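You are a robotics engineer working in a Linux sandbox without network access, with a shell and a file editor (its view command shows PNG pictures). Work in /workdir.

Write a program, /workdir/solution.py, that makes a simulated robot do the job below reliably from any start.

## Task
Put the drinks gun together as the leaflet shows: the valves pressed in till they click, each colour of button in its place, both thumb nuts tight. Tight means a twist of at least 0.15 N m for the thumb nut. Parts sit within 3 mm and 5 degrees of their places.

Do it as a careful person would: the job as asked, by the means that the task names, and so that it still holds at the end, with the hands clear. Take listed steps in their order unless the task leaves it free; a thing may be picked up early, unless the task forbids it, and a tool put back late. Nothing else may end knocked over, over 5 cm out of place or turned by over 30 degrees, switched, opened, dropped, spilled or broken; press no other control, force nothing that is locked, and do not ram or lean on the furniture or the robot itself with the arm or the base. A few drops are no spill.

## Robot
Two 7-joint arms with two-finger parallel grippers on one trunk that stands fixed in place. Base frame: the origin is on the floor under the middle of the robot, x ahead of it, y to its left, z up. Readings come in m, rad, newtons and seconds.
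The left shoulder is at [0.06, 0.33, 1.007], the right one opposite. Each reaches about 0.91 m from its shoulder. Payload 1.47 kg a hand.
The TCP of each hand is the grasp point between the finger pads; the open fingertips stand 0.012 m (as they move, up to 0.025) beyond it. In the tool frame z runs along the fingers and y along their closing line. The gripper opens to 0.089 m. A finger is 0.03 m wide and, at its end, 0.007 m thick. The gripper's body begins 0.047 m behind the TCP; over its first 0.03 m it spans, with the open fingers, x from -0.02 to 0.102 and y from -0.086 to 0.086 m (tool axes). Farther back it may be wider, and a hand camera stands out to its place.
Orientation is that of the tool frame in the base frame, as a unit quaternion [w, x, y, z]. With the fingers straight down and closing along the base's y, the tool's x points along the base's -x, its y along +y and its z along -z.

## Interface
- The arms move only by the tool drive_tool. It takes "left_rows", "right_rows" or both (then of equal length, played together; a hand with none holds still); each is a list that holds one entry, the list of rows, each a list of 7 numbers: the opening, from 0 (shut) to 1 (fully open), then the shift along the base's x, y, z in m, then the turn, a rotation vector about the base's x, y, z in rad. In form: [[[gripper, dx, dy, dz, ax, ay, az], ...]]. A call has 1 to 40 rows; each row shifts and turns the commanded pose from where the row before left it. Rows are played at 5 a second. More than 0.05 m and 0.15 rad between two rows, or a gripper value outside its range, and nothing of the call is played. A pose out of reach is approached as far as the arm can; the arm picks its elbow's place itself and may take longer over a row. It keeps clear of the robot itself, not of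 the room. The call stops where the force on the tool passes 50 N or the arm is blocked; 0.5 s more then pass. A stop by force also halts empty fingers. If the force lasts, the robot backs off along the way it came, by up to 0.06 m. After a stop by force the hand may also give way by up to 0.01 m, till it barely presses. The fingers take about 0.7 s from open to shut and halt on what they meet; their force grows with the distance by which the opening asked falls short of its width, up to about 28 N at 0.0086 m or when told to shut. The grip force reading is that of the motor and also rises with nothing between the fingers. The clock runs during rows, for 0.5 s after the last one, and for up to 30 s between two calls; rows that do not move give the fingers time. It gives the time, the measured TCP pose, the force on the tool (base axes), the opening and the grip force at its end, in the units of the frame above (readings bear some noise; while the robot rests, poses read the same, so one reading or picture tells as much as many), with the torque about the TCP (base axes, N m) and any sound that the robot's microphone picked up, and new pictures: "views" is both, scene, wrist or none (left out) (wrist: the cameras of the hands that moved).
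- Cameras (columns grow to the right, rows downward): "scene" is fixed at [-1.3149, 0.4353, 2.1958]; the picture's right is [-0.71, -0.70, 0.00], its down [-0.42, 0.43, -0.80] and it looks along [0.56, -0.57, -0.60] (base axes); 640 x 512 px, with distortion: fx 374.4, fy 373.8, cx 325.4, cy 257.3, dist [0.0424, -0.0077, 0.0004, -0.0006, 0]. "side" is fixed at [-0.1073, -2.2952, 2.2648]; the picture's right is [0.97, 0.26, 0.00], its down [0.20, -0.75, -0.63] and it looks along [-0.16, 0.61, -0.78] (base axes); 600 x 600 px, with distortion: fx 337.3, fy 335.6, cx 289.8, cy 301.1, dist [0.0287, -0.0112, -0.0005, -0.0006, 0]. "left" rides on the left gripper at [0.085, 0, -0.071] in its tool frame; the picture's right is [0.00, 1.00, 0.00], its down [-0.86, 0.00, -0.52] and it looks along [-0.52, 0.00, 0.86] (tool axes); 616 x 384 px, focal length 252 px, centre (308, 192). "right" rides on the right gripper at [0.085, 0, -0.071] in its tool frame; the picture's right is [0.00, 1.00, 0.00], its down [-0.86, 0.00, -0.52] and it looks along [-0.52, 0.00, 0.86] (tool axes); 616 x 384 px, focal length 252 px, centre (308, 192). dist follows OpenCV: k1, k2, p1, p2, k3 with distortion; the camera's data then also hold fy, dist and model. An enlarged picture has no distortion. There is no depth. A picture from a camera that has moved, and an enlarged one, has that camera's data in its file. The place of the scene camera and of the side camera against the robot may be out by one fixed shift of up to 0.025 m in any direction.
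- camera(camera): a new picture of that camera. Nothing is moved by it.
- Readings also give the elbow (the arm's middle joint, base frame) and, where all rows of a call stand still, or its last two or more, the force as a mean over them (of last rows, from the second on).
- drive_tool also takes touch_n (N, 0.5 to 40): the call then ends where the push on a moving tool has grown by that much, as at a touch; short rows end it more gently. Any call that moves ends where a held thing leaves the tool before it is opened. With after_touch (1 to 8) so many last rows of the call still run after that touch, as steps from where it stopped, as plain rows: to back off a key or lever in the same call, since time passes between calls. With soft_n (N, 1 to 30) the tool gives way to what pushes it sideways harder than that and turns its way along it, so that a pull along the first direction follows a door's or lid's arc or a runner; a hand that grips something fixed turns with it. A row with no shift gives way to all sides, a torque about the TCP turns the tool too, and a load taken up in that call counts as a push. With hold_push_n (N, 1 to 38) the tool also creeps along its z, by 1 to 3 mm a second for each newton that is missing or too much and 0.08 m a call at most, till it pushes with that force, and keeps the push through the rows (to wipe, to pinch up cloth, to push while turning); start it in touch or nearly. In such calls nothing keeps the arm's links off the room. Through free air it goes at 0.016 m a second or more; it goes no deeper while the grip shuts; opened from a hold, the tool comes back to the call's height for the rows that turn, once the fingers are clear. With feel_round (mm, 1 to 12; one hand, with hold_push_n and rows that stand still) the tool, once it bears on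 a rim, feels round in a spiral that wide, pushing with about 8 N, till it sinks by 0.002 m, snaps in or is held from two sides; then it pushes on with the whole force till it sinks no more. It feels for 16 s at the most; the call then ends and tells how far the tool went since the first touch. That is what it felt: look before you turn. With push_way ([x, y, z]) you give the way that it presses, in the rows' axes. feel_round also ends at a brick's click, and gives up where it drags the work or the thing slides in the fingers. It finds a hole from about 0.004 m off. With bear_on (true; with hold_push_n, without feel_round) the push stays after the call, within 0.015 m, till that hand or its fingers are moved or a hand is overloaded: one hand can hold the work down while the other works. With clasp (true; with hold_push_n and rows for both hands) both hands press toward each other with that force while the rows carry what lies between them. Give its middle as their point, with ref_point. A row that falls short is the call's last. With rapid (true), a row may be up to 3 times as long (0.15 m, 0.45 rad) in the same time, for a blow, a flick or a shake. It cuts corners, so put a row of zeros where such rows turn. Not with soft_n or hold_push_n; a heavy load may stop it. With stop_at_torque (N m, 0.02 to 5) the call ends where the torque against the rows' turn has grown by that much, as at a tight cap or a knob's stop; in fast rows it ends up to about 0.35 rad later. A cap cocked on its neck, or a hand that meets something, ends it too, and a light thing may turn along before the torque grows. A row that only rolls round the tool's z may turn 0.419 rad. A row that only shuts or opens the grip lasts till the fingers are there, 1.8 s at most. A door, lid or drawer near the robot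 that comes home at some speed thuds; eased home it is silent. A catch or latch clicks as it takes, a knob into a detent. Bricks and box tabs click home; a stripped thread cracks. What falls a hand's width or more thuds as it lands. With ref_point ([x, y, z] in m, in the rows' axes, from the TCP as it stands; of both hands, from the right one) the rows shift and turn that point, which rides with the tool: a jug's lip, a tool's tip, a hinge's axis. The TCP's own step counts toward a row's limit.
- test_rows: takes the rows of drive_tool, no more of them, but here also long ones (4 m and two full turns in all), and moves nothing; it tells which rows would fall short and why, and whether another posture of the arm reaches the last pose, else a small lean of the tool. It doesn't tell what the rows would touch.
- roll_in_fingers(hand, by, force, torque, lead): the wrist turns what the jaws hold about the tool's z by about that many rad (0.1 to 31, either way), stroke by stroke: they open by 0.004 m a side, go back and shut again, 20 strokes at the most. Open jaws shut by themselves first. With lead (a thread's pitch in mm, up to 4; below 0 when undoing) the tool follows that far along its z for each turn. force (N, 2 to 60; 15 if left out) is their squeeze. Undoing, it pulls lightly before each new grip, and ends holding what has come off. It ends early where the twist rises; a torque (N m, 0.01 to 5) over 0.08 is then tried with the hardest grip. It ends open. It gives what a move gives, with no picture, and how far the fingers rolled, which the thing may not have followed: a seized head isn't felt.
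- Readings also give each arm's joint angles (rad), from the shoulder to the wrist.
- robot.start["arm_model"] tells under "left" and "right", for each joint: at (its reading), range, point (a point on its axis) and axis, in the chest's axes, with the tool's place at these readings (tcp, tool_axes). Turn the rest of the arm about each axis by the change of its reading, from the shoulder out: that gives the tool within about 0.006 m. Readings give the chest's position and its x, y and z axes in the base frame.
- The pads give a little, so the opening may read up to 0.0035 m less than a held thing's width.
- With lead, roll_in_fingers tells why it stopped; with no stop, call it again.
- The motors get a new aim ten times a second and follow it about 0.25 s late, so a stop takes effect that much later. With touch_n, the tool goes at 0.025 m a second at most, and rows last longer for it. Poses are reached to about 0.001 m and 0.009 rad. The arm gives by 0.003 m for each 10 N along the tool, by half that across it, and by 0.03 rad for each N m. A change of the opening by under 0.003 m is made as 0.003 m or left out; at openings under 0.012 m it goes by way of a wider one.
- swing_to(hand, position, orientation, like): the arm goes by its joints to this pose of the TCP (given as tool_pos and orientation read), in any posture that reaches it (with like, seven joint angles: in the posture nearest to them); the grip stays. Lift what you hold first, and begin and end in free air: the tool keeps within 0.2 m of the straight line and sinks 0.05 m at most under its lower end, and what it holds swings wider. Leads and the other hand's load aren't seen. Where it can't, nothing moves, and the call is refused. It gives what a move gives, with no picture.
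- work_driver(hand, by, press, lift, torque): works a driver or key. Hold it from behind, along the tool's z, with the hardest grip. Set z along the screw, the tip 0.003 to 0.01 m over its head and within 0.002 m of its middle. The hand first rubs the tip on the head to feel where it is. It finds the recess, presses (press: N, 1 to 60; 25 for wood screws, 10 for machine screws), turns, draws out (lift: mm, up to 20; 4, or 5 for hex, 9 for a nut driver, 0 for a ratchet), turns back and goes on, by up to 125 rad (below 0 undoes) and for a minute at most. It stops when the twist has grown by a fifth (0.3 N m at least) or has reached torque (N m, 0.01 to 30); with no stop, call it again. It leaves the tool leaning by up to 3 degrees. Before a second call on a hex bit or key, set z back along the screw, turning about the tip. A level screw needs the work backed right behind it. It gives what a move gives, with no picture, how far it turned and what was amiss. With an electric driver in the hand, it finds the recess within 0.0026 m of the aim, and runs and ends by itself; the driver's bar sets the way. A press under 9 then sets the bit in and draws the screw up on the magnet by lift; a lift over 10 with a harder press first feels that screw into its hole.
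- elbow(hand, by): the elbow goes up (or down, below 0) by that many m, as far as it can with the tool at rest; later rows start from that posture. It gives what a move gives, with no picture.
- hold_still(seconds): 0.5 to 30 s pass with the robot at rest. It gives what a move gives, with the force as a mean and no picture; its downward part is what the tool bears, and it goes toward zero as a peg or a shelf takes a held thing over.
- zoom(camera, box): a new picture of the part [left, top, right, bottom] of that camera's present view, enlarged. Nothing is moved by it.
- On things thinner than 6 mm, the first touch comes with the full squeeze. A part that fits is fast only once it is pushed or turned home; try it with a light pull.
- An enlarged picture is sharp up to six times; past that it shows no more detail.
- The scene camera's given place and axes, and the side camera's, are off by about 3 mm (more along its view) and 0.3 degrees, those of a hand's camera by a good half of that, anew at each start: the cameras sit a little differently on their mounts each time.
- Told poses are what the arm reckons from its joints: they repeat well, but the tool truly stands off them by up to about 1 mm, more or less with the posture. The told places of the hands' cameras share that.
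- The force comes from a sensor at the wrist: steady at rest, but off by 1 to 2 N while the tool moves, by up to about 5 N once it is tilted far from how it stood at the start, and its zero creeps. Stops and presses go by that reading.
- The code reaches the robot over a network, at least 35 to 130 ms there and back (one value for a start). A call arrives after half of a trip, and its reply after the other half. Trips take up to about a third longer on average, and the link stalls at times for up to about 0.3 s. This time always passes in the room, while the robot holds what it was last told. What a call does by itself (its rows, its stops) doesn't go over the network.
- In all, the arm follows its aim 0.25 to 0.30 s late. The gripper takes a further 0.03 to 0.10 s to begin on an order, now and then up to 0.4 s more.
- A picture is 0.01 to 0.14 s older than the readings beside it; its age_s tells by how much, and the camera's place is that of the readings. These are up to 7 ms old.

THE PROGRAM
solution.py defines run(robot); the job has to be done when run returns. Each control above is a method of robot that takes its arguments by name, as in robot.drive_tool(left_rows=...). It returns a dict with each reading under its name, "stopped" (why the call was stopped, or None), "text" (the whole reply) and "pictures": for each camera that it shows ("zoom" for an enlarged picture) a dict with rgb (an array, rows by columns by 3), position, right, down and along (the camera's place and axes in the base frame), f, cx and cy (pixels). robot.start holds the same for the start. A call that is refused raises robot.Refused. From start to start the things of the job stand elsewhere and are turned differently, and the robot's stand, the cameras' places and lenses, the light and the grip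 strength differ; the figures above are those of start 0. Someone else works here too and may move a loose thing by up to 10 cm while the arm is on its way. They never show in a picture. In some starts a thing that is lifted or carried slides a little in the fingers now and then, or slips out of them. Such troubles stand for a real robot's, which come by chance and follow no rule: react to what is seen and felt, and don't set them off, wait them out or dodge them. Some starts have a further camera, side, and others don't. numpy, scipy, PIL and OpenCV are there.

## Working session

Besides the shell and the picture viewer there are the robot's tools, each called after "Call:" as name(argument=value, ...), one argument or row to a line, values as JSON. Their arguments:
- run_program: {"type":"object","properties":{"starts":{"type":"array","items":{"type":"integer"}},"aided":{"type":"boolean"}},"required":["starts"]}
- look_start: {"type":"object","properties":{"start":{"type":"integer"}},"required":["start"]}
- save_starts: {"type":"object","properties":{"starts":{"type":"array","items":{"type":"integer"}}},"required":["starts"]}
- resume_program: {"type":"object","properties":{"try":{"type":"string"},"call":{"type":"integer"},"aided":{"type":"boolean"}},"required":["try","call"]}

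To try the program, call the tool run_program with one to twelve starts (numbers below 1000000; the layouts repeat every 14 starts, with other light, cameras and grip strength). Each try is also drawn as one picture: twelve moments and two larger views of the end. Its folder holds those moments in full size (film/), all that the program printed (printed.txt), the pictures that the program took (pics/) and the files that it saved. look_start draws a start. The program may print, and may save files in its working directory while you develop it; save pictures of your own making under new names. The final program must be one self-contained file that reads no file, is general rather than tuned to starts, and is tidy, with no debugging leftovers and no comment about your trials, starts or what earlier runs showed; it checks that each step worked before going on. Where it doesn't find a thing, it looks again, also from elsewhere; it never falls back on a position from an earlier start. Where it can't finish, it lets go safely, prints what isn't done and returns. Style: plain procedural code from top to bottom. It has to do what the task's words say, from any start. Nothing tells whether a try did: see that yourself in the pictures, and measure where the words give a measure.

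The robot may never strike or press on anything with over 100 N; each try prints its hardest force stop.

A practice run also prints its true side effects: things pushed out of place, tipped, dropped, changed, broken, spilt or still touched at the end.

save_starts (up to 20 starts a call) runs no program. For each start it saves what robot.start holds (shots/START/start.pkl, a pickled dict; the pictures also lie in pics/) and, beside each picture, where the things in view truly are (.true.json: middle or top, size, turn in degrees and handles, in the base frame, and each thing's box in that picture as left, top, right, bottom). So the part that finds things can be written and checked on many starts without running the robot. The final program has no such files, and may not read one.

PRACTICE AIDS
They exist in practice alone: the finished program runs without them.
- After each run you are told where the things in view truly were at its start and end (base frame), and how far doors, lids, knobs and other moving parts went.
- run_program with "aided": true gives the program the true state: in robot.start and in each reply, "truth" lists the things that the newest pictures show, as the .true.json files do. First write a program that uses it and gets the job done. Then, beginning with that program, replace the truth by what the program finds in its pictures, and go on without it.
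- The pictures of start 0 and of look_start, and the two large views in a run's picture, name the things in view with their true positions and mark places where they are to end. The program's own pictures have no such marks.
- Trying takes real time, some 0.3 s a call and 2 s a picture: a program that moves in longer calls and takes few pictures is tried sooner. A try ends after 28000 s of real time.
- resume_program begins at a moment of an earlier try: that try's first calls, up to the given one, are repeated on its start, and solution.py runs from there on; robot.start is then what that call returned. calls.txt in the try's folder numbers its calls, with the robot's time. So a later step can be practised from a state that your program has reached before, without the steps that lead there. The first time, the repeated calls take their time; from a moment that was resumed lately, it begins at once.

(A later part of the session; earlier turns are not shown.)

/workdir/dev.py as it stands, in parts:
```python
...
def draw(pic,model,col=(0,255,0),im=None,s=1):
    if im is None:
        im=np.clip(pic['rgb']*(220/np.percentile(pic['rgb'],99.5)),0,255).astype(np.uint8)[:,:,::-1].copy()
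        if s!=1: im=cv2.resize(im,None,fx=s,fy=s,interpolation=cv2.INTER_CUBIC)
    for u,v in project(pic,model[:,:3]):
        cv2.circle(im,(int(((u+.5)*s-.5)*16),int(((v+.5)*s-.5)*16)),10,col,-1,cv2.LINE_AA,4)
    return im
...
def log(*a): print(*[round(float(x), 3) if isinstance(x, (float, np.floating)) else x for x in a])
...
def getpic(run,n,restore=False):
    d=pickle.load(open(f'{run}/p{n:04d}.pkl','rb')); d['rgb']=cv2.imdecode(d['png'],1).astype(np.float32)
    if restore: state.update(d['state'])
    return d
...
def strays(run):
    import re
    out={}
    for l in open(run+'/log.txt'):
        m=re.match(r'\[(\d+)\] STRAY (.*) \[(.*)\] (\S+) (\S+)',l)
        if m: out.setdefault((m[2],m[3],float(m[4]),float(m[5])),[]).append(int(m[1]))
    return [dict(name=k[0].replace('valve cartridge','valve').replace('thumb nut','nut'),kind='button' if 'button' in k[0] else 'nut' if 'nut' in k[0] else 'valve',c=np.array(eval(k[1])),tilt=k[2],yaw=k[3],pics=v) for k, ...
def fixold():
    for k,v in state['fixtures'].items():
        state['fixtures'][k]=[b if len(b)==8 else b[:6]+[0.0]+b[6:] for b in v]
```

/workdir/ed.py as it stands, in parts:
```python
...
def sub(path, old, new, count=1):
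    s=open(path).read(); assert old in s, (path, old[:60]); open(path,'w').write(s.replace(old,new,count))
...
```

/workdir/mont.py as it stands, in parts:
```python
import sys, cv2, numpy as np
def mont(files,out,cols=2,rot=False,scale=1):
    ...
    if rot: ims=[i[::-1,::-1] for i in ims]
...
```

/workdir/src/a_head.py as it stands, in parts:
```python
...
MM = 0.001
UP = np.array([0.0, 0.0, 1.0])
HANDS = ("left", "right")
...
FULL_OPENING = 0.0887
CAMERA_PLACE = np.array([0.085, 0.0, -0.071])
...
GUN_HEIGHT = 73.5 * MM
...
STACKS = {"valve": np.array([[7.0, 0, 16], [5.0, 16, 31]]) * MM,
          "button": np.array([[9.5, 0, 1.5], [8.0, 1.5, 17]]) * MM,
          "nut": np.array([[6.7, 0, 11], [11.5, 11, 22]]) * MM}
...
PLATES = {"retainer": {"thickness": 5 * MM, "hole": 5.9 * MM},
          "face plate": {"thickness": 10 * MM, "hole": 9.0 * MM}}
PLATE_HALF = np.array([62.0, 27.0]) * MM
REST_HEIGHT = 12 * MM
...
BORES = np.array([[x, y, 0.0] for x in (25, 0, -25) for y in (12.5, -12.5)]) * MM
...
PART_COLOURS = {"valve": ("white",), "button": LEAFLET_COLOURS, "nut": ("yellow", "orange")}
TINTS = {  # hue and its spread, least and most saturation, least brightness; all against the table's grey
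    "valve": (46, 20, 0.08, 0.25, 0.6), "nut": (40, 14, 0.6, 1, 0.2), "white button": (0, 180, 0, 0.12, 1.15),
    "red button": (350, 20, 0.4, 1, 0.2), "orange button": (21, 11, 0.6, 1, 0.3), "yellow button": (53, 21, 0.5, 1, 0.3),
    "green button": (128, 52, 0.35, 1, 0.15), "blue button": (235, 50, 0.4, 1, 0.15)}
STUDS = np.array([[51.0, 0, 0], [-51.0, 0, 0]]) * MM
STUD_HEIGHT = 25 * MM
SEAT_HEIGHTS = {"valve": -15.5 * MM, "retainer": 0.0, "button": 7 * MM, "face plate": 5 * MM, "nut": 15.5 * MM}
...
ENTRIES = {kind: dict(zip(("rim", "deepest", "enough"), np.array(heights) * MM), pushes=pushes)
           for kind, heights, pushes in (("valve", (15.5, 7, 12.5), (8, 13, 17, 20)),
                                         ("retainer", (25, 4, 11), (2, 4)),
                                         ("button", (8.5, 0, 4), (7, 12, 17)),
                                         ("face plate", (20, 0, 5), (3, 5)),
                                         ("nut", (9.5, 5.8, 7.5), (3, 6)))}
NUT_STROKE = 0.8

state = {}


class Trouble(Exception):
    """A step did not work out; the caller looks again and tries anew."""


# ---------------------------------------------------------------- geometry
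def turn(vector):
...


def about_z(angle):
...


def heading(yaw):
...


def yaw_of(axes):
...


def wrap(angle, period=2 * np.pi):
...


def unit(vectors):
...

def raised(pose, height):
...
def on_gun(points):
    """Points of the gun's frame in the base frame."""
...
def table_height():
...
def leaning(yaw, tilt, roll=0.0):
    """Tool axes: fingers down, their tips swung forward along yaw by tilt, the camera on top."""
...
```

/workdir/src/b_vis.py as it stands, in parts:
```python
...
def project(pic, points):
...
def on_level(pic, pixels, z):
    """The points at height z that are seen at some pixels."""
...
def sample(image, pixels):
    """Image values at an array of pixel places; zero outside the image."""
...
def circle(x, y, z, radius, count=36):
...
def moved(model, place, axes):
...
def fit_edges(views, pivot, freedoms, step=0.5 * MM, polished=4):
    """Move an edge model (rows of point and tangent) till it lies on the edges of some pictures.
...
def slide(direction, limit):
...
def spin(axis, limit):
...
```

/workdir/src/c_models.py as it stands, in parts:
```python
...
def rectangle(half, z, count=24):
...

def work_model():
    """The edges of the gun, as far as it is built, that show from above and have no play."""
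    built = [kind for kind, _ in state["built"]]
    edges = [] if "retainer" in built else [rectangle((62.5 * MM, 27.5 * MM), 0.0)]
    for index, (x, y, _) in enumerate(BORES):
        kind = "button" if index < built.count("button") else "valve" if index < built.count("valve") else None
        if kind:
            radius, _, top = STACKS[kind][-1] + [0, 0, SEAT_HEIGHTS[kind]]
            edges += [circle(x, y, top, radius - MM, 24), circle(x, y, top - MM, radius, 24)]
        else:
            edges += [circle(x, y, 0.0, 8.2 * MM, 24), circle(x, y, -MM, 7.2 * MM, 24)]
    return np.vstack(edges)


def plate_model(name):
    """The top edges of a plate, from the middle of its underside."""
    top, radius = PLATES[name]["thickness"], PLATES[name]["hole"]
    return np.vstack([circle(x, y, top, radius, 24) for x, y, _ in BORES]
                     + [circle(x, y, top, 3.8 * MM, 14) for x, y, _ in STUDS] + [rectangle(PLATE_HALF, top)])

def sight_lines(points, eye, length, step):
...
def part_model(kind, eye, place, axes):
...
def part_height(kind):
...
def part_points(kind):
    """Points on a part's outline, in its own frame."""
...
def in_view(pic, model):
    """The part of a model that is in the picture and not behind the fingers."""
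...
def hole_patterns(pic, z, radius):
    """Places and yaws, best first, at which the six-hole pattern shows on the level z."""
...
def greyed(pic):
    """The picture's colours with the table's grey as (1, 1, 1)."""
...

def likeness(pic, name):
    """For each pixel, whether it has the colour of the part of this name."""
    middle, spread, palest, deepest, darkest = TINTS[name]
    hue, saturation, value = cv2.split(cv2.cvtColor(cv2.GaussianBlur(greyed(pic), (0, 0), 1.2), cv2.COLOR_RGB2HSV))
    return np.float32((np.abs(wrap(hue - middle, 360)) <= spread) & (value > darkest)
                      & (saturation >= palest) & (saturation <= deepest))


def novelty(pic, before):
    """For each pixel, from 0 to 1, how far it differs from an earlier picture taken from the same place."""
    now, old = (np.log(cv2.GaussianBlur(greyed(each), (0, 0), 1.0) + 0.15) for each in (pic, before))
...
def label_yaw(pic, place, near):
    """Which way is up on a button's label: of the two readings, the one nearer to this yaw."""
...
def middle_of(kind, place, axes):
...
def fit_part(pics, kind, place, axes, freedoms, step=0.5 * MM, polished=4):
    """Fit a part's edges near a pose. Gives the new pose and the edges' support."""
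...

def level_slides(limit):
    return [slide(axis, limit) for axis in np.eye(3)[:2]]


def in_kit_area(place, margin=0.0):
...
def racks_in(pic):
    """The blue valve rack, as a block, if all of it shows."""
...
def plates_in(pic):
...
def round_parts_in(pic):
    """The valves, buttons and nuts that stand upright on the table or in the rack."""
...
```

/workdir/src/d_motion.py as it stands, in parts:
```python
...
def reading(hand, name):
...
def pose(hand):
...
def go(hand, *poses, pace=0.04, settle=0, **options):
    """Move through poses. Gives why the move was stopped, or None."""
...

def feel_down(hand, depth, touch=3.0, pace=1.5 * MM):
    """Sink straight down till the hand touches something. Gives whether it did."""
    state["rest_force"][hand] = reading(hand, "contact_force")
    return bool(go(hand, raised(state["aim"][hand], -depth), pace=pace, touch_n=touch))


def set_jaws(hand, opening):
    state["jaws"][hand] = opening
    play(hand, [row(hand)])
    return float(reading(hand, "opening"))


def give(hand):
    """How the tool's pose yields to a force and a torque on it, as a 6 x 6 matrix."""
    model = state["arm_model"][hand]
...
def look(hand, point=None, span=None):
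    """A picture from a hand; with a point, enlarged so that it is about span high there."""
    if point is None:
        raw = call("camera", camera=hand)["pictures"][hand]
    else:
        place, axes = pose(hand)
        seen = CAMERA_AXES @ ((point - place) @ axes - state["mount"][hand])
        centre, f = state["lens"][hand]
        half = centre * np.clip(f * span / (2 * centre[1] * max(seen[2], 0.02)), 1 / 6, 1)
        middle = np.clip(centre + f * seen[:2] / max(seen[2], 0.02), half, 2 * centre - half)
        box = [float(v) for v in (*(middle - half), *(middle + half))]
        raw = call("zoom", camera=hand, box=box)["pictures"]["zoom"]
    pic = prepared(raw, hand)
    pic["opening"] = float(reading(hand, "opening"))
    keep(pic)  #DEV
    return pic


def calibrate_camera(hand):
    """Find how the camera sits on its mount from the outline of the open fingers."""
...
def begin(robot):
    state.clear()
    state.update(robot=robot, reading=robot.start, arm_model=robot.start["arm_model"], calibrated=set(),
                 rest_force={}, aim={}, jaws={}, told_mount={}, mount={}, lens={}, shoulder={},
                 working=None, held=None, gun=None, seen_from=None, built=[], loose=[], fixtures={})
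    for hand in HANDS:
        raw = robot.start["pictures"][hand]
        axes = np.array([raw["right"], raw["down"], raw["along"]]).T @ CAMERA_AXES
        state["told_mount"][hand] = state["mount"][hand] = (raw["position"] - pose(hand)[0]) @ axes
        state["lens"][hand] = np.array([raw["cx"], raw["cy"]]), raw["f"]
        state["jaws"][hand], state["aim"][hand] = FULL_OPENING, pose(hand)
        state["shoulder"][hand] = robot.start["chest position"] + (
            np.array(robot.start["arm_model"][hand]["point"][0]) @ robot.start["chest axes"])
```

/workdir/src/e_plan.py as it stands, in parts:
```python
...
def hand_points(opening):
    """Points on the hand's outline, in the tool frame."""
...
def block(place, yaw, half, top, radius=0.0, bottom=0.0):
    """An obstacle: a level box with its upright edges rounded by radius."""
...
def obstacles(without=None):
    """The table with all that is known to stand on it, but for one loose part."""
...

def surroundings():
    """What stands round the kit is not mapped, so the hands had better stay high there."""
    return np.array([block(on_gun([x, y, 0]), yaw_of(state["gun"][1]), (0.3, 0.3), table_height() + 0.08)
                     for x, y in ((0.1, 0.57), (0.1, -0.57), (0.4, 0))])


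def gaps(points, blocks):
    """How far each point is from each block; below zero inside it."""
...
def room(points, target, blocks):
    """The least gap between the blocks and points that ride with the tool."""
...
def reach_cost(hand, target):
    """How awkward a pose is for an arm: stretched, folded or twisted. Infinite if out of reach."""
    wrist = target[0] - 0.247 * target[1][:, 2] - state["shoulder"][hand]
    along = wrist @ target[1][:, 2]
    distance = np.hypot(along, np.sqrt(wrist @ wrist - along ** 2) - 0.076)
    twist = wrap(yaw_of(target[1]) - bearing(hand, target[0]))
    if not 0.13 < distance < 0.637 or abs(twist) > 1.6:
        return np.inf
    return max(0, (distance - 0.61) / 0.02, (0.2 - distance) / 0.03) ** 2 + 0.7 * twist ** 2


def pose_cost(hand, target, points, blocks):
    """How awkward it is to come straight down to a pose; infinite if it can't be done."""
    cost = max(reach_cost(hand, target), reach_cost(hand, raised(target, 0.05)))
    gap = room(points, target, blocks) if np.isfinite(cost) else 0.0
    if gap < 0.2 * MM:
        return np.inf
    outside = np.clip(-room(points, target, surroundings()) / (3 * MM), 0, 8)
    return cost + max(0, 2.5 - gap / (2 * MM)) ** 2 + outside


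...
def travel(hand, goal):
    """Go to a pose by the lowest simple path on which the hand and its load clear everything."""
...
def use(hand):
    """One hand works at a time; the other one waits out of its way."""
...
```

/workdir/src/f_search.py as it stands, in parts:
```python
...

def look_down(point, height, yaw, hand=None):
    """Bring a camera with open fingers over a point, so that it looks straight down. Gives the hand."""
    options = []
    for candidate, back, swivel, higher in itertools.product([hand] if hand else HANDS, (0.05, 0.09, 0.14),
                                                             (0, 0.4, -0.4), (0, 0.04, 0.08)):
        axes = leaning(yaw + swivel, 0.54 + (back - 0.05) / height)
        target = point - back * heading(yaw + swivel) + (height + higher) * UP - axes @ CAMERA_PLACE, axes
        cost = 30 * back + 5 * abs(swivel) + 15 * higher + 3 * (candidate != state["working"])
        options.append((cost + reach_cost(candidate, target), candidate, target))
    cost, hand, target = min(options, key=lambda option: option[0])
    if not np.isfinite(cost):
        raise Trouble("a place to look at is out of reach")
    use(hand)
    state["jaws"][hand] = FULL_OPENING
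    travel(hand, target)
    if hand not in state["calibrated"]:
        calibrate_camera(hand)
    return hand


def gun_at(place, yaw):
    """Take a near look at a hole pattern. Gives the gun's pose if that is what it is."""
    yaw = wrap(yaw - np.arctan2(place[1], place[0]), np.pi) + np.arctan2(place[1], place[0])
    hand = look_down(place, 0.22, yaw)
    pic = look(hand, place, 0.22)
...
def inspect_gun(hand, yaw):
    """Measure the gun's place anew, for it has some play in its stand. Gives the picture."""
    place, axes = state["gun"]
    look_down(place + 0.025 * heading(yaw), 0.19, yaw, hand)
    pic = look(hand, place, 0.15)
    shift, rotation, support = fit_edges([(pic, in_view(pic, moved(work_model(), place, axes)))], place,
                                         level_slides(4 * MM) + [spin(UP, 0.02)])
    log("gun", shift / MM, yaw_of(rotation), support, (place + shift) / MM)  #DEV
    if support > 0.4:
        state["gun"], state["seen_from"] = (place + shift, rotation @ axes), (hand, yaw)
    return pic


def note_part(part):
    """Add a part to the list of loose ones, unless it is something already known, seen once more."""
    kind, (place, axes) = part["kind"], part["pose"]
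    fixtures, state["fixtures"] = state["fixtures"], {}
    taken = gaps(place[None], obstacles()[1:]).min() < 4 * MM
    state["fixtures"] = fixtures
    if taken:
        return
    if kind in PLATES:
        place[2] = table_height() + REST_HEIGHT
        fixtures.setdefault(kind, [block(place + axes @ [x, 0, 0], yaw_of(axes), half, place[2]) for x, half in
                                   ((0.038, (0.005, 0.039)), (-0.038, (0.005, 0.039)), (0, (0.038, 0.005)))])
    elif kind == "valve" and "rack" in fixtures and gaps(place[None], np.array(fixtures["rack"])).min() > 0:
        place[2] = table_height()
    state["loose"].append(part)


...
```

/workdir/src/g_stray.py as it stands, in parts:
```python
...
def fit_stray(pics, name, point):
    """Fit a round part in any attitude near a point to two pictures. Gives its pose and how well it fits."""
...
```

View /workdir/pics/m.png

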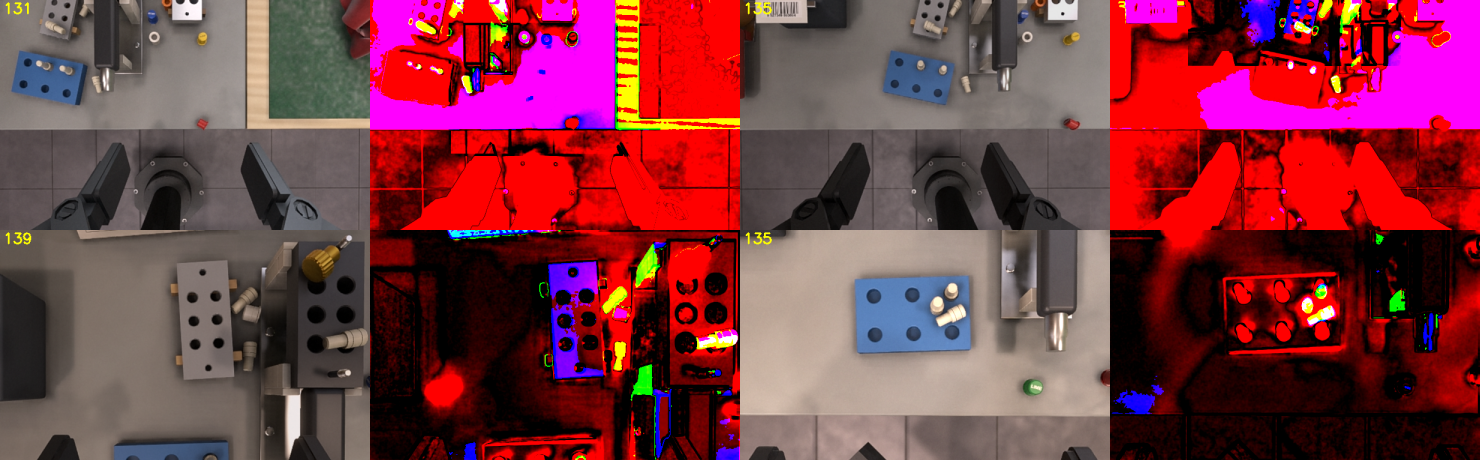

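```bash
cd /workdir && cat > t14.py <<'E'
from dev import *
import sys,time
rng=np.random.default_rng(1)
ims=[]; out={}
for s in map(int,sys.argv[1:]):
    run=f'runs/022_start{s}'
    for t in strays(run):
        if len(t['pics'])<2: continue
        P=[getpic(run,n,True) for n in t['pics']]; fixold(); t0=time.time()
        pt=t['c']+rng.uniform(-7,7,3)*MM
        (pl,ax),sc=fit_stray(P,t['name'],pt); dt=time.time()-t0
        # a false suspect nearby
        k=t['kind']; mid=middle_of(k,pl,ax)
        other='valve' if t['name']!='valve' else 'white button'
        _,bad=fit_stray(P,other,pt)
        print(s,t['name'][:6],f"{sc:.2f} other {bad:.2f} d",np.round((mid-t['c'])*1000,1),'tilt',round(np.degrees(np.arccos(ax[2,2]))),t['tilt'],'yaw',round(np.degrees(np.arctan2(ax[1,2],ax[0,2]))),t['yaw'],f'{dt:.1f}s',flush=True)
        out[s,t['pics'][0]]=(t['name'],pl,ax,sc)
        p=P[0]; ims.append(draw(p,part_model(k,p['eye'],pl,ax))[42:342,158:458])
mont(ims,f'pics/m{sys.argv[1]}.png',7,False,0.7)
pickle.dump(out,open(f'data/strayfit{sys.argv[1]}.pkl','wb'))
E
export OMP_NUM_THREADS=1 OPENBLAS_NUM_THREADS=1; (python3 t14.py 14 15 27 > /tmp/a.txt &  python3 t14.py 19 20 > /tmp/b.txt; wait); cat /tmp/a.txt /tmp/b.txt
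```

```text
14 green  0.70 other 0.23 d [ 0.2  0.  -0.1] tilt 1 0.0 yaw -57 -86.0 3.4s
14 orange 0.71 other 0.22 d [ 0.5 -1.3 -1.6] tilt 179 180.0 yaw -78 109.0 3.1s
14 white  0.71 other 0.24 d [ 0.2 -0.4 -0. ] tilt 0 0.0 yaw 7 -87.0 3.2s
14 blue b 0.64 other 0.17 d [ 0.2 -0.3 -1.4] tilt 97 95.0 yaw 94 0.0 3.4s
14 valve 0.68 other 0.27 d [ 0.4  0.  -1.5] tilt 93 93.0 yaw 18 -79.0 4.4s
14 valve 0.57 other 0.19 d [ 0.6 -0.9 -0.2] tilt 90 90.0 yaw -62 -152.0 4.5s
14 valve 0.56 other 0.18 d [-0.   0.1 -0.1] tilt 88 90.0 yaw 146 -123.0 4.7s
14 nut 0.63 other 0.13 d [-0.  -0.4 -0.9] tilt 1 0.0 yaw 64 -67.0 3.0s
14 nut 0.60 other 0.23 d [ 0.1 -0.3 -2.7] tilt 176 180.0 yaw -157 -159.0 3.0s
15 red bu 0.68 other 0.21 d [ 0.3 -0.7  1. ] tilt 1 0.0 yaw 40 -89.0 3.4s
15 yellow 0.58 other 0.18 d [ 0.4 -0.7  0.9] tilt 97 98.0 yaw -69 -147.0 3.4s
15 green  0.68 other 0.19 d [ 0.4  0.2 -0.4] tilt 179 180.0 yaw 87 167.0 3.1s
15 blue b 0.71 other 0.21 d [ 0.8 -0.7  0.3] tilt 1 0.0 yaw 37 -160.0 3.2s
15 valve 0.71 other 0.23 d [ 0.3 -0.4  1.7] tilt 1 0.0 yaw 127 -112.0 4.5s
15 valve 0.20 other 0.32 d [-8.2 -9.7 -0.5] tilt 159 90.0 yaw 26 174.0 4.4s
15 valve 0.54 other 0.32 d [ 0.7 -0.1  0.3] tilt 89 90.0 yaw 81 -9.0 4.5s
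15 valve 0.51 other 0.21 d [ 0.2 -1.8  1.1] tilt 68 69.0 yaw -92 -173.0 4.2s
15 nut 0.59 other 0.18 d [0.6 0.1 0.4] tilt 1 0.0 yaw 150 -89.0 3.0s
27 white  0.41 other 0.35 d [ 0.4 -0.3 -0.7] tilt 94 95.0 yaw 122 -149.0 3.4s
27 blue b 0.53 other 0.17 d [ 0.8 -1.2  0.8] tilt 88 95.0 yaw 149 -127.0 3.3s
27 valve 0.54 other 0.21 d [ 0.1 -0.7  1.3] tilt 87 90.0 yaw -141 130.0 4.5s
27 valve 0.62 other 0.18 d [-0.2  0.3 -0.3] tilt 98 94.0 yaw 143 54.0 4.4s
27 valve 0.49 other 0.31 d [ 1.  -0.5 -0.6] tilt 89 90.0 yaw 179 88.0 4.6s
27 nut 0.59 other 0.17 d [ 0.7 -0.4  0.6] tilt 89 90.0 yaw 175 -95.0 3.1s
19 red bu 0.65 other 0.18 d [-0.8  0.2 -0.4] tilt 98 95.0 yaw 61 -26.0 3.4s
19 green  0.68 other 0.20 d [-1.3  0.5  0.2] tilt 1 0.0 yaw -22 -91.0 3.3s
19 orange 0.58 other 0.23 d [-1.2  0.4 -0.8] tilt 178 180.0 yaw -123 -120.0 3.4s
19 white  0.60 other 0.29 d [-0.6  0.9 -0.1] tilt 178 180.0 yaw 95 -180.0 3.2s
19 blue b 0.68 other 0.21 d [-1.2  1.  -0. ] tilt 1 0.0 yaw 44 -95.0 3.1s
19 valve 0.55 other 0.22 d [-0.5 -0.2 -0.2] tilt 94 90.0 yaw -108 160.0 4.6s
19 valve 0.53 other 0.25 d [-1.2  0.4  0.5] tilt 88 90.0 yaw 147 57.0 5.1s
19 valve 0.49 other 0.22 d [-1.  -0.2 -0.4] tilt 86 90.0 yaw -165 106.0 4.4s
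19 valve 0.50 other 0.17 d [-1.3  0.4  0. ] tilt 93 90.0 yaw -115 153.0 4.9s
19 nut 0.66 other 0.14 d [-0.5  0.7 -0.3] tilt 1 0.0 yaw 33 -94.0 3.1s
19 nut 0.52 other 0.16 d [-0.5  0.8  0.2] tilt 68 68.0 yaw -131 -95.0 3.1s
20 red bu 0.60 other 0.17 d [ 0.3 -1.5 -3.3] tilt 94 95.0 yaw -46 40.0 3.5s
20 yellow 0.70 other 0.22 d [-0.3 -1.6 -1.9] tilt 1 0.0 yaw 40 -58.0 3.3s
20 green  0.62 other 0.19 d [-0.5 -1.1 -2.1] tilt 1 0.0 yaw 38 -75.0 3.1s
20 white  0.47 other 0.20 d [-0.9 -0.8 -3.1] tilt 91 95.0 yaw 135 -132.0 3.5s
20 blue b 0.55 other 0.18 d [-1.1 -1.4 -2.1] tilt 94 95.0 yaw -178 -88.0 3.1s
20 valve 0.52 other 0.28 d [-0.  -1.  -1.4] tilt 94 90.0 yaw -3 89.0 4.4s
20 valve 0.23 other 0.24 d [ -6.8 -16.6  15.3] tilt 154 90.0 yaw 6 -165.0 4.7s
20 valve 0.32 other 0.27 d [ 0.5 -2.1  0.2] tilt 106 90.0 yaw 153 74.0 4.5s
20 valve 0.50 other 0.15 d [-1.2 -1.8 -1.7] tilt 88 90.0 yaw 175 -94.0 4.6s
20 valve 0.58 other 0.19 d [-0.5 -1.6 -2.2] tilt 88 90.0 yaw 145 -124.0 4.8s
```

```bash
cd /workdir && python3 - <<'E'
from ed import *
# ---- head
sub('src/a_head.py','''                                         ("button", (8.5, 0, 4), (7, 12, 17)),
                                         ("face plate", (20, 0, 5), (3, 5)),
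                                         ("nut", (9.5, 5.8, 7.5), (3, 6)))}''','''                                         ("button", (8.5, 2, 5), (4, 7, 12)),
                                         ("face plate", (20, 2, 11), (3, 4, 4, 5, 6)),
                                         ("nut", (9.5, 4, 7.5), (3,)))}''')
sub('src/a_head.py','("retainer", (25, 4, 11), (2, 4))','("retainer", (25, 4, 11), (2, 3, 4))')
sub('src/a_head.py','("valve", (15.5, 7, 12.5)','("valve", (15.5, 6, 12.5)')
sub('src/a_head.py','''NUT_STROKE = 0.8
''','''NUT_STROKE = 0.8

# Where the cameras look the table over: x and y of the place under the camera, its height, and the
# y and the span of the picture's middle. The last two of the usual views look under the gun.
USUAL_VIEWS = ((-0.015, -0.125, 0.3, -0.125, 0.27), (-0.195, -0.125, 0.3, -0.125, 0.27), (-0.03, -0.18, 0.19, 0, 0.17),
               (-0.03, 0.18, 0.19, 0, 0.17), (-0.195, 0.125, 0.3, 0.125, 0.27), (-0.015, 0.125, 0.3, 0.125, 0.27))
FURTHER_VIEWS = ((0.06, 0.25, 0.3, 0.25, 0.3), (-0.14, 0.25, 0.3, 0.25, 0.3), (-0.2, 0, 0.25, 0, 0.3),
                 (0.08, 0, 0.3, 0, 0.3), (0.06, -0.25, 0.3, -0.25, 0.3), (-0.14, -0.25, 0.3, -0.25, 0.3))
''')
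# ---- models
block('src/c_models.py','work_model','''
def work_model():
    """The edges of the gun, as far as it is built, that show from above."""
    built = [kind for kind, _ in state["built"]]
    plates = [kind for kind in built if kind in PLATES]
    if plates:
        edges = [rectangle(PLATE_HALF, SEAT_HEIGHTS[plates[-1]] + part_height(plates[-1]), 12)]
        edges += [circle(x, y, STUD_HEIGHT - 0.3 * MM, 2.8 * MM, 40) for x, y, _ in STUDS if "nut" not in built]
    else:
        edges = [rectangle(PLATE_HALF + 0.5 * MM, 0.0)]
    for index, (x, y, _) in enumerate(BORES):
        kind = "button" if index < built.count("button") else "valve" if index < built.count("valve") else None
        if kind:
            radius, _, top = STACKS[kind][-1] + [0, 0, SEAT_HEIGHTS[kind]]
            edges += [circle(x, y, top, radius - MM, 24), circle(x, y, top - MM, radius, 24)]
        else:
            edges += [circle(x, y, 0.0, 8.2 * MM, 24), circle(x, y, -MM, 7.2 * MM, 24)]
    return np.vstack(edges)
''')
block('src/c_models.py','likeness','''
def likeness(pic, name):
    """For each pixel, from 0 to 1, how well it has the colour of the part of this name."""
    if ("like", name) not in pic:
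        middle, spread, palest, deepest, bright = TINTS[name]
        hue, saturation, value = cv2.split(cv2.cvtColor(cv2.GaussianBlur(greyed(pic), (0, 0), 1.2), cv2.COLOR_RGB2HSV))
        fitting = (np.abs(wrap(hue - middle, 360)) <= spread) & (saturation >= palest) & (saturation <= deepest)
        pic["like", name] = fitting * np.clip(2 * value / bright - 1, 0, 1)
    return pic["like", name]
''')
sub('src/a_head.py','''TINTS = {  # hue and its spread, least and most saturation, least brightness; all against the table's grey
    "valve": (46, 20, 0.08, 0.25, 0.6), "nut": (40, 14, 0.6, 1, 0.2), "white button": (0, 180, 0, 0.12, 1.15),
    "red button": (350, 20, 0.4, 1, 0.2), "orange button": (21, 11, 0.6, 1, 0.3), "yellow button": (53, 21, 0.5, 1, 0.3),
    "green button": (128, 52, 0.35, 1, 0.15), "blue button": (235, 50, 0.4, 1, 0.15)}
''','''TINTS = {  # hue and its spread, least and most saturation, brightness in the shade; all against the table's grey
    "valve": (46, 20, 0.08, 0.25, 0.8), "nut": (40, 14, 0.6, 1, 0.25),
    "red button": (350, 20, 0.4, 1, 0.25), "yellow button": (53, 21, 0.5, 1, 0.4),
    "green button": (128, 52, 0.35, 1, 0.2), "orange button": (21, 11, 0.6, 1, 0.4),
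    "white button": (0, 180, 0, 0.12, 1.4), "blue button": (235, 50, 0.4, 1, 0.2)}
''')
sub('src/c_models.py','''def level_slides(limit):''','''def kind_of(name):
    return "button" if name.endswith("button") else name


def match_part(pics, name, start, freedoms, **options):
    """Fit a part near a pose. Gives the new pose and how well the edges and the colour agree with it."""
    kind = kind_of(name)
    (place, axes), support = fit_part(pics, kind, *start, freedoms, **options)
    if kind in STACKS:
        inner = middle_of(kind, place, axes) + 0.6 * (part_points(kind) - UP * part_height(kind) / 2) @ axes.T
        support *= min(1.0, 0.5 + 0.7 * np.mean([sample(likeness(pic, name), project(pic, inner)) for pic in pics]))
    return (place, axes), support


def level_slides(limit):''')
sub('src/d_motion.py','''    pic["opening"] = float(reading(hand, "opening"))
''','''    pic.update(hand=hand, opening=float(reading(hand, "opening")))
''')
sub('src/d_motion.py','''built=[], loose=[], fixtures={})''','''built=[], loose=[], fixtures={},
                 first_views={}, wanted=[])''')
block('src/d_motion.py','feel_down','''
def feel_down(hand, depth, touch=3.0, pace=1.5 * MM):
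    """Sink straight down till the hand touches something. Gives whether it did."""
    state["rest_force"][hand] = reading(hand, "contact_force")
    return bool(go(hand, raised(state["aim"][hand], -depth), pace=pace, touch_n=touch))


def wiggle(hand):
    """Circle and twist a little, so that what the hand bears on can slip off an edge into its hole."""
    place, axes = state["aim"][hand]
    circuit = [(place + 1.3 * MM * heading(angle), about_z(0.012 * np.sin(1.5 * angle)) @ axes)
               for angle in np.arange(16) * np.pi / 4]
    go(hand, *circuit, (place, axes), settle=2)
''')
# ---- plan
sub('src/e_plan.py','''def surroundings():''','''def solid(blocks):
    """The same blocks with no space under them, as they are met from above."""
    return blocks * [1, 1, 1, 1, 1, 1, 0, 1]


def surroundings():''')
sub('src/e_plan.py','''    if not 0.13 < distance < 0.637 or abs(twist) > 1.6:
        return np.inf
    return max(0, (distance - 0.61) / 0.02, (0.2 - distance) / 0.03) ** 2 + 0.7 * twist ** 2''','''    most = 2.5 - 1.5 * np.hypot(*target[1][:2, 2])
    if not 0.13 < distance < 0.637 or abs(twist) > most:
        return np.inf
    return max(0, (distance - 0.61) / 0.02, (0.2 - distance) / 0.03) ** 2 + 1.8 * (twist / most) ** 2''')
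block('src/e_plan.py','pose_cost','''
def crowding(points, target, blocks):
    """The cost of being tight for room, or out where things are not mapped; infinite if something is in the way."""
    placed = target[0] + points @ target[1].T
    gap = gaps(placed, blocks).min()
    if gap < 0.5 * MM:
        return np.inf
    sideways = gaps(placed, blocks + [0, 0, 0, 0, 0, 0, 0, -MM]).min()
    outside = np.clip(-gaps(placed, surroundings()).min() / (3 * MM), 0, 8)
    return max(0, 2.5 - gap / (2 * MM)) ** 2 + 12 * max(0, 2 - sideways / MM) + outside


def pose_cost(hand, target, points, blocks):
    """How awkward it is to come straight down to a pose; infinite if it can't be done."""
    cost = max(reach_cost(hand, target), reach_cost(hand, raised(target, 0.05)))
    return cost + crowding(points, target, solid(blocks)) if np.isfinite(cost) else cost
''')
# ---- search
block('src/f_search.py','look_down','''
def look_down(point, height, yaw, hand=None):
    """Bring a camera with open fingers over a point, so that it looks straight down. Gives the hand."""
    options = []
    for candidate, back, swivel, higher in itertools.product([hand] if hand else HANDS, (0.05, 0.09, 0.14),
                                                             (0, 0.4, -0.4), (0, 0.04, 0.08)):
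        axes = leaning(yaw + swivel, 0.54 + (back - 0.05) / height)
        target = point - back * heading(yaw + swivel) + (height + higher) * UP - axes @ CAMERA_PLACE, axes
        cost = 30 * back + 5 * abs(swivel) + 15 * higher + 3 * (candidate != state["working"])
        cost += reach_cost(candidate, target)
        if np.isfinite(cost) and (state["gun"] is None or room(hand_points(FULL_OPENING), target, obstacles()) > 0.015):
            options.append((cost, candidate, target))
    for _, hand, target in sorted(options, key=lambda option: option[0])[:16:3]:
        use(hand)
        state["jaws"][hand] = FULL_OPENING
        try:
            travel(hand, target)
        except Trouble:
            continue
        if hand not in state["calibrated"]:
            calibrate_camera(hand)
        return hand
    raise Trouble("a place to look at is out of reach")
''')
sub('src/f_search.py','''    shift, rotation, support = fit_edges([(pic, in_view(pic, moved(work_model(), place, axes)))], place,
                                         level_slides(4 * MM) + [spin(UP, 0.02)])''','''    freedoms = level_slides(4 * MM) + [spin(UP, 0.02)] * all(kind == "valve" for kind, _ in state["built"])
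    shift, rotation, support = fit_edges([(pic, in_view(pic, moved(work_model(), place, axes)))], place, freedoms)''')
block('src/f_search.py','note_part','''
def look_over(views):
    """Pictures of the table from some viewpoints, each with the first one that was taken from there."""
    pairs = []
    for view in views:
        x, y, height, aim, span = view
        first = state["first_views"].get(view, {})
        try:
            hand = look_down(on_gun([x, y, -GUN_HEIGHT]), height, yaw_of(state["gun"][1]), first.get("hand"))
        except Trouble:
            continue
        pic = look(hand, on_gun([x, aim, -GUN_HEIGHT]), span)
        pairs.append((pic, state["first_views"].setdefault(view, pic)))
    return pairs


def known_parts():
    """The kind and pose of each part that is known to be loose or built in."""
    return ([(part["kind"], *part["pose"]) for part in state["loose"]]
            + [(kind, on_gun(seat), state["gun"][1]) for kind, seat in state["built"]])


def missing(name):
    return state["wanted"].count(name) > sum(part["name"] == name for part in state["loose"])


def note_laid_out(part):
    """Add a part of the kit as it is laid out to the loose ones, with the rest that it lies on."""
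    kind, (place, axes), fixtures = part["kind"], part["pose"], state["fixtures"]
    state["fixtures"] = {}
    taken = gaps(place[None], solid(obstacles()[1:])).min() < 4 * MM
    state["fixtures"] = fixtures
    in_rack = "rack" in fixtures and gaps(place[None], np.array(fixtures["rack"])).min() < 0
    if taken or not missing(part["name"]) or (in_rack and kind != "valve"):
        return
    if kind in PLATES:
        place[2] = table_height() + REST_HEIGHT
        fixtures[kind] = [block(place + axes @ [x, 0, 0], yaw_of(axes), half, place[2]) for x, half in
                          ((0.038, (0.005, 0.039)), (-0.038, (0.005, 0.039)), (0, (0.038, 0.005)))]
    elif "rack" in fixtures and not in_rack:
        place[2] = table_height()
    state["loose"].append(part)
''')
block('src/f_search.py','survey','''
def survey_kit():
    """Find the parts as they are laid out on both sides of the gun."""
    pics = [pic for pic, _ in look_over(USUAL_VIEWS) if pic["eye"][2] > table_height() + 0.28]
    racks = [rack for pic in pics for rack in racks_in(pic)]
    if racks:
        state["fixtures"]["rack"] = [max(racks, key=lambda rack: rack[3] * rack[4])]
    found = [part for pic in pics for part in plates_in(pic) + round_parts_in(pic)]
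    for part in sorted(found, key=lambda part: (part["kind"] not in PLATES, -part["support"])):
        note_laid_out(part)
    log("loose", *[f"{p['name'][:6]}{np.round(p['pose'][0] / MM)}{p['support']:.2f}" for p in state["loose"]])  #DEV
''')
E
cat > src/g_stray.py <<'E'


# ---------------------------------------------------------------- parts that have fallen or been moved

def colour_spots(pic, before, name):
    """Points, each with a score, where the colour of a round part shows that no known part explains."""
    alike, blur = likeness(pic, name), 4.5 * MM * pic["f"] / (pic["eye"][2] - table_height())
    score = alike * (0.4 + 0.6 * (1 if pic is before else novelty(pic, before)))
    for kind, place, axes in known_parts():
        if kind in STACKS:
            outline = project(pic, place + 1.15 * part_points(kind) @ axes.T).clip(-9999, 9999)
            cv2.fillConvexPoly(score, cv2.convexHull(np.int32(outline)), 0)
    score = cv2.GaussianBlur(score, (0, 0), blur) - 0.7 * cv2.GaussianBlur(alike, (0, 0), 3 * blur)
    rows, columns = np.nonzero((score == maximum_filter(score, 21)) & (score > 0.06))
    blocks, spots = obstacles(), []
    for value, *pixel in sorted(zip(score[rows, columns], columns, rows), reverse=True)[:8]:
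        ray = np.linspace(on_level(pic, pixel, table_height() + 0.12), on_level(pic, pixel, table_height()), 120)
        clear = gaps(ray, blocks).min(axis=1)
        landing = np.argmax(clear < MM)
        spots += [(value, ray[max(landing - 6, 0)], 0.0), (0.5 * value, ray[np.argmax(clear < 6 * MM)], 0.0)]
    return spots


def suspects(name, views):
    """Points, the likeliest first, where a missing part may be, each with a guess at its yaw."""
    if name in PLATES:
        spots = [spot for pic, _ in views for height in (0.015, 0.045, 0.09)
                 for spot in hole_patterns(pic, table_height() + height, PLATES[name]["hole"])]
    else:
        spots = [spot for pic, before in views for spot in colour_spots(pic, before, name)]
    chosen = []
    for _, point, yaw in sorted(spots, key=lambda spot: -spot[0]):
        if in_kit_area(point, 0.1) and all(np.linalg.norm(point - other) > 0.018 for other, _ in chosen):
            chosen.append((point, yaw))
    return chosen


def two_looks(point, span):
    """Two pictures of what lies at a point, from places well apart that have a clear sight of it."""
    ball, blocks = point + 8 * MM * np.vstack([np.eye(3), -np.eye(3)[:2]]), obstacles()

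    def drawback(spot):
        sight = sight_lines(ball, spot + 0.19 * UP, 0.15, 3 * MM)[:, 2:]
        return np.mean(gaps(sight, blocks).min(axis=(1, 2)) < 0) + np.linalg.norm(spot - point)

    spots = [point + state["gun"][1] @ [x, y, 0] for x in (-0.05, 0.01, 0.06)
             for y in (-0.2, -0.13, -0.06, 0.0, 0.06, 0.13, 0.2)]
    pics, eyes = [], []
    for spot in sorted(spots, key=drawback):
        if all(np.linalg.norm(spot - other) > 0.1 for other in eyes):
            try:
                pic = look(look_down(spot, 0.19, yaw_of(state["gun"][1])), point, span)
            except Trouble:
                continue
            if not pics or np.linalg.norm(pic["eye"] - pics[0]["eye"]) > 0.07:
                pics.append(pic)
                eyes.append(spot)
            if len(pics) == 2:
                return pics
    raise Trouble("a place can't be seen from two sides")


def tipped(yaw, tilt):
    """The axes of a round part whose top has fallen by tilt toward yaw."""
    return about_z(yaw) @ turn([0, tilt, 0])


def fit_stray(pics, name, point, yaw):
    """Fit a part in any attitude near a point to two pictures. Gives its pose and how well it fits."""
    ray = unit(point - pics[0]["eye"])
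    side = unit(np.cross(ray, pics[1]["eye"] - point))
    if name in PLATES:
        attitudes = [about_z(yaw + askew) @ turn([roll, pitch, 0]) for askew in (-0.08, -0.04, 0, 0.04, 0.08)
                     for roll in (-0.6, -0.35, 0, 0.35, 0.6) for pitch in (-0.6, -0.35, 0, 0.35, 0.6)]
        stages = (1, (10, 10, 0), 0, 2.5, 12), (2, (3, 3, 27), 0, 2.5, 5), (2, (2, 2, 4), 0.2, 2.5, 2)
    else:
        attitudes = [tipped(2 * np.pi * share / count, np.radians(tilt)) for tilt, count in
                     ((0, 1), (35, 10), (68, 20), (92, 24), (115, 20), (145, 10), (180, 1)) for share in range(count)]
        stages = (1, (15, 15, 0), 0, 1.3, 20), (2, (2, 2, 18), 0, 1.3, 6), (2, (1, 1, 2.5), 0.2, 1.2, 1)
    fits = [((point - middle_of(kind_of(name), 0, axes), axes), 0.0) for axes in attitudes]
    for count, reaches, lean, step, kept in (*stages, (2, (0.6, 0.6, 1.2), 0.04, 0.8, 1)):
        slides = [slide(way, reach * MM) for way, reach in zip((side, np.cross(ray, side), ray), reaches) if reach]
        fits = [match_part(pics[:count], name, start, slides + [
            spin(axis, lean * share) for axis, share in zip(start[1].T, (1, 1, 0.15 * (name in PLATES))) if lean * share],
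            step=step * MM, polished=int(lean > 0)) for start, _ in fits]
        fits = sorted(fits, key=lambda fit: -fit[1])[:kept]
    return fits[0]


def settled(kind, place, axes):
    """A measured pose, made level if it nearly is and put down on what is right under it."""
    middle = middle_of(kind, place, axes)
    if abs(axes[2, 2]) > np.cos(0.04 if kind in PLATES else 0.12):
        axes = Rotation.align_vectors([UP * np.sign(axes[2, 2])], [axes[:, 2]])[0].as_matrix() @ axes
    place = middle - middle_of(kind, 0, axes)
    points, blocks = place + part_points(kind) @ axes.T, obstacles()
    heights = points[:, 2:] - blocks[:, -1]
    over = (gaps(points * [1, 1, 0], solid(blocks) - [0, 0, 0, 0, 0, 0, 1, 0]) < -MM) & (heights > -4 * MM)
    gap = heights[over].min(initial=1.0)
    return place - UP * gap * (gap < 4 * MM), axes


def locate(name, point, yaw=0.0):
    """Look closely whether a part is near a point; if so, add it to the loose ones. Gives it, or None."""
    kind = kind_of(name)
    pics = two_looks(point, 0.17 if kind in PLATES else 0.08)
    (place, axes), support = fit_stray(pics, name, point, yaw)
    middle = middle_of(kind, place, axes)
    log("locate", name, point / MM, middle / MM, axes[:, 2], support)  #DEV
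    if support < (0.5 if kind in PLATES else 0.38) or any(
            other[0] == kind and np.linalg.norm(middle_of(*other) - middle) < 8 * MM for other in known_parts()):
        return None
    place, axes = settled(kind, place, axes)
    if kind in STACKS and axes[2, 2] > 0.999:
        axes = about_z(label_yaw(pics[0], place, yaw_of(state["gun"][1])) if kind == "button" else 0)
    state["loose"].append({"kind": kind, "name": name, "pose": (place, axes), "stray": True})
    return state["loose"][-1]


def still_there(part, pics):
    fits = [match_part([pic], part["name"], part["pose"], level_slides(2.5 * MM), step=0.8 * MM, polished=1)
            for pic in pics]
    log("  still", part["name"], np.array([support for _, support in fits]))  #DEV
    return max(support for _, support in fits) > 0.45


def take_stock():
    """Look the table over again: keep the parts that are where they were, and search for the others."""
    views = look_over(USUAL_VIEWS)
    state["loose"] = [part for part in state["loose"] if still_there(part, [pic for pic, _ in views])]
    for further in (False, True):
        names = [name for name in dict.fromkeys(state["wanted"]) if missing(name)]
        if names and further:
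            views = look_over(FURTHER_VIEWS)
        for name in names:
            for point, yaw in suspects(name, views)[:8]:
                if missing(name):
                    locate(name, point, yaw)
E
git status 2>/dev/null | head -1; python3 -c "
from dev import *"
```

```text
(no output)
```

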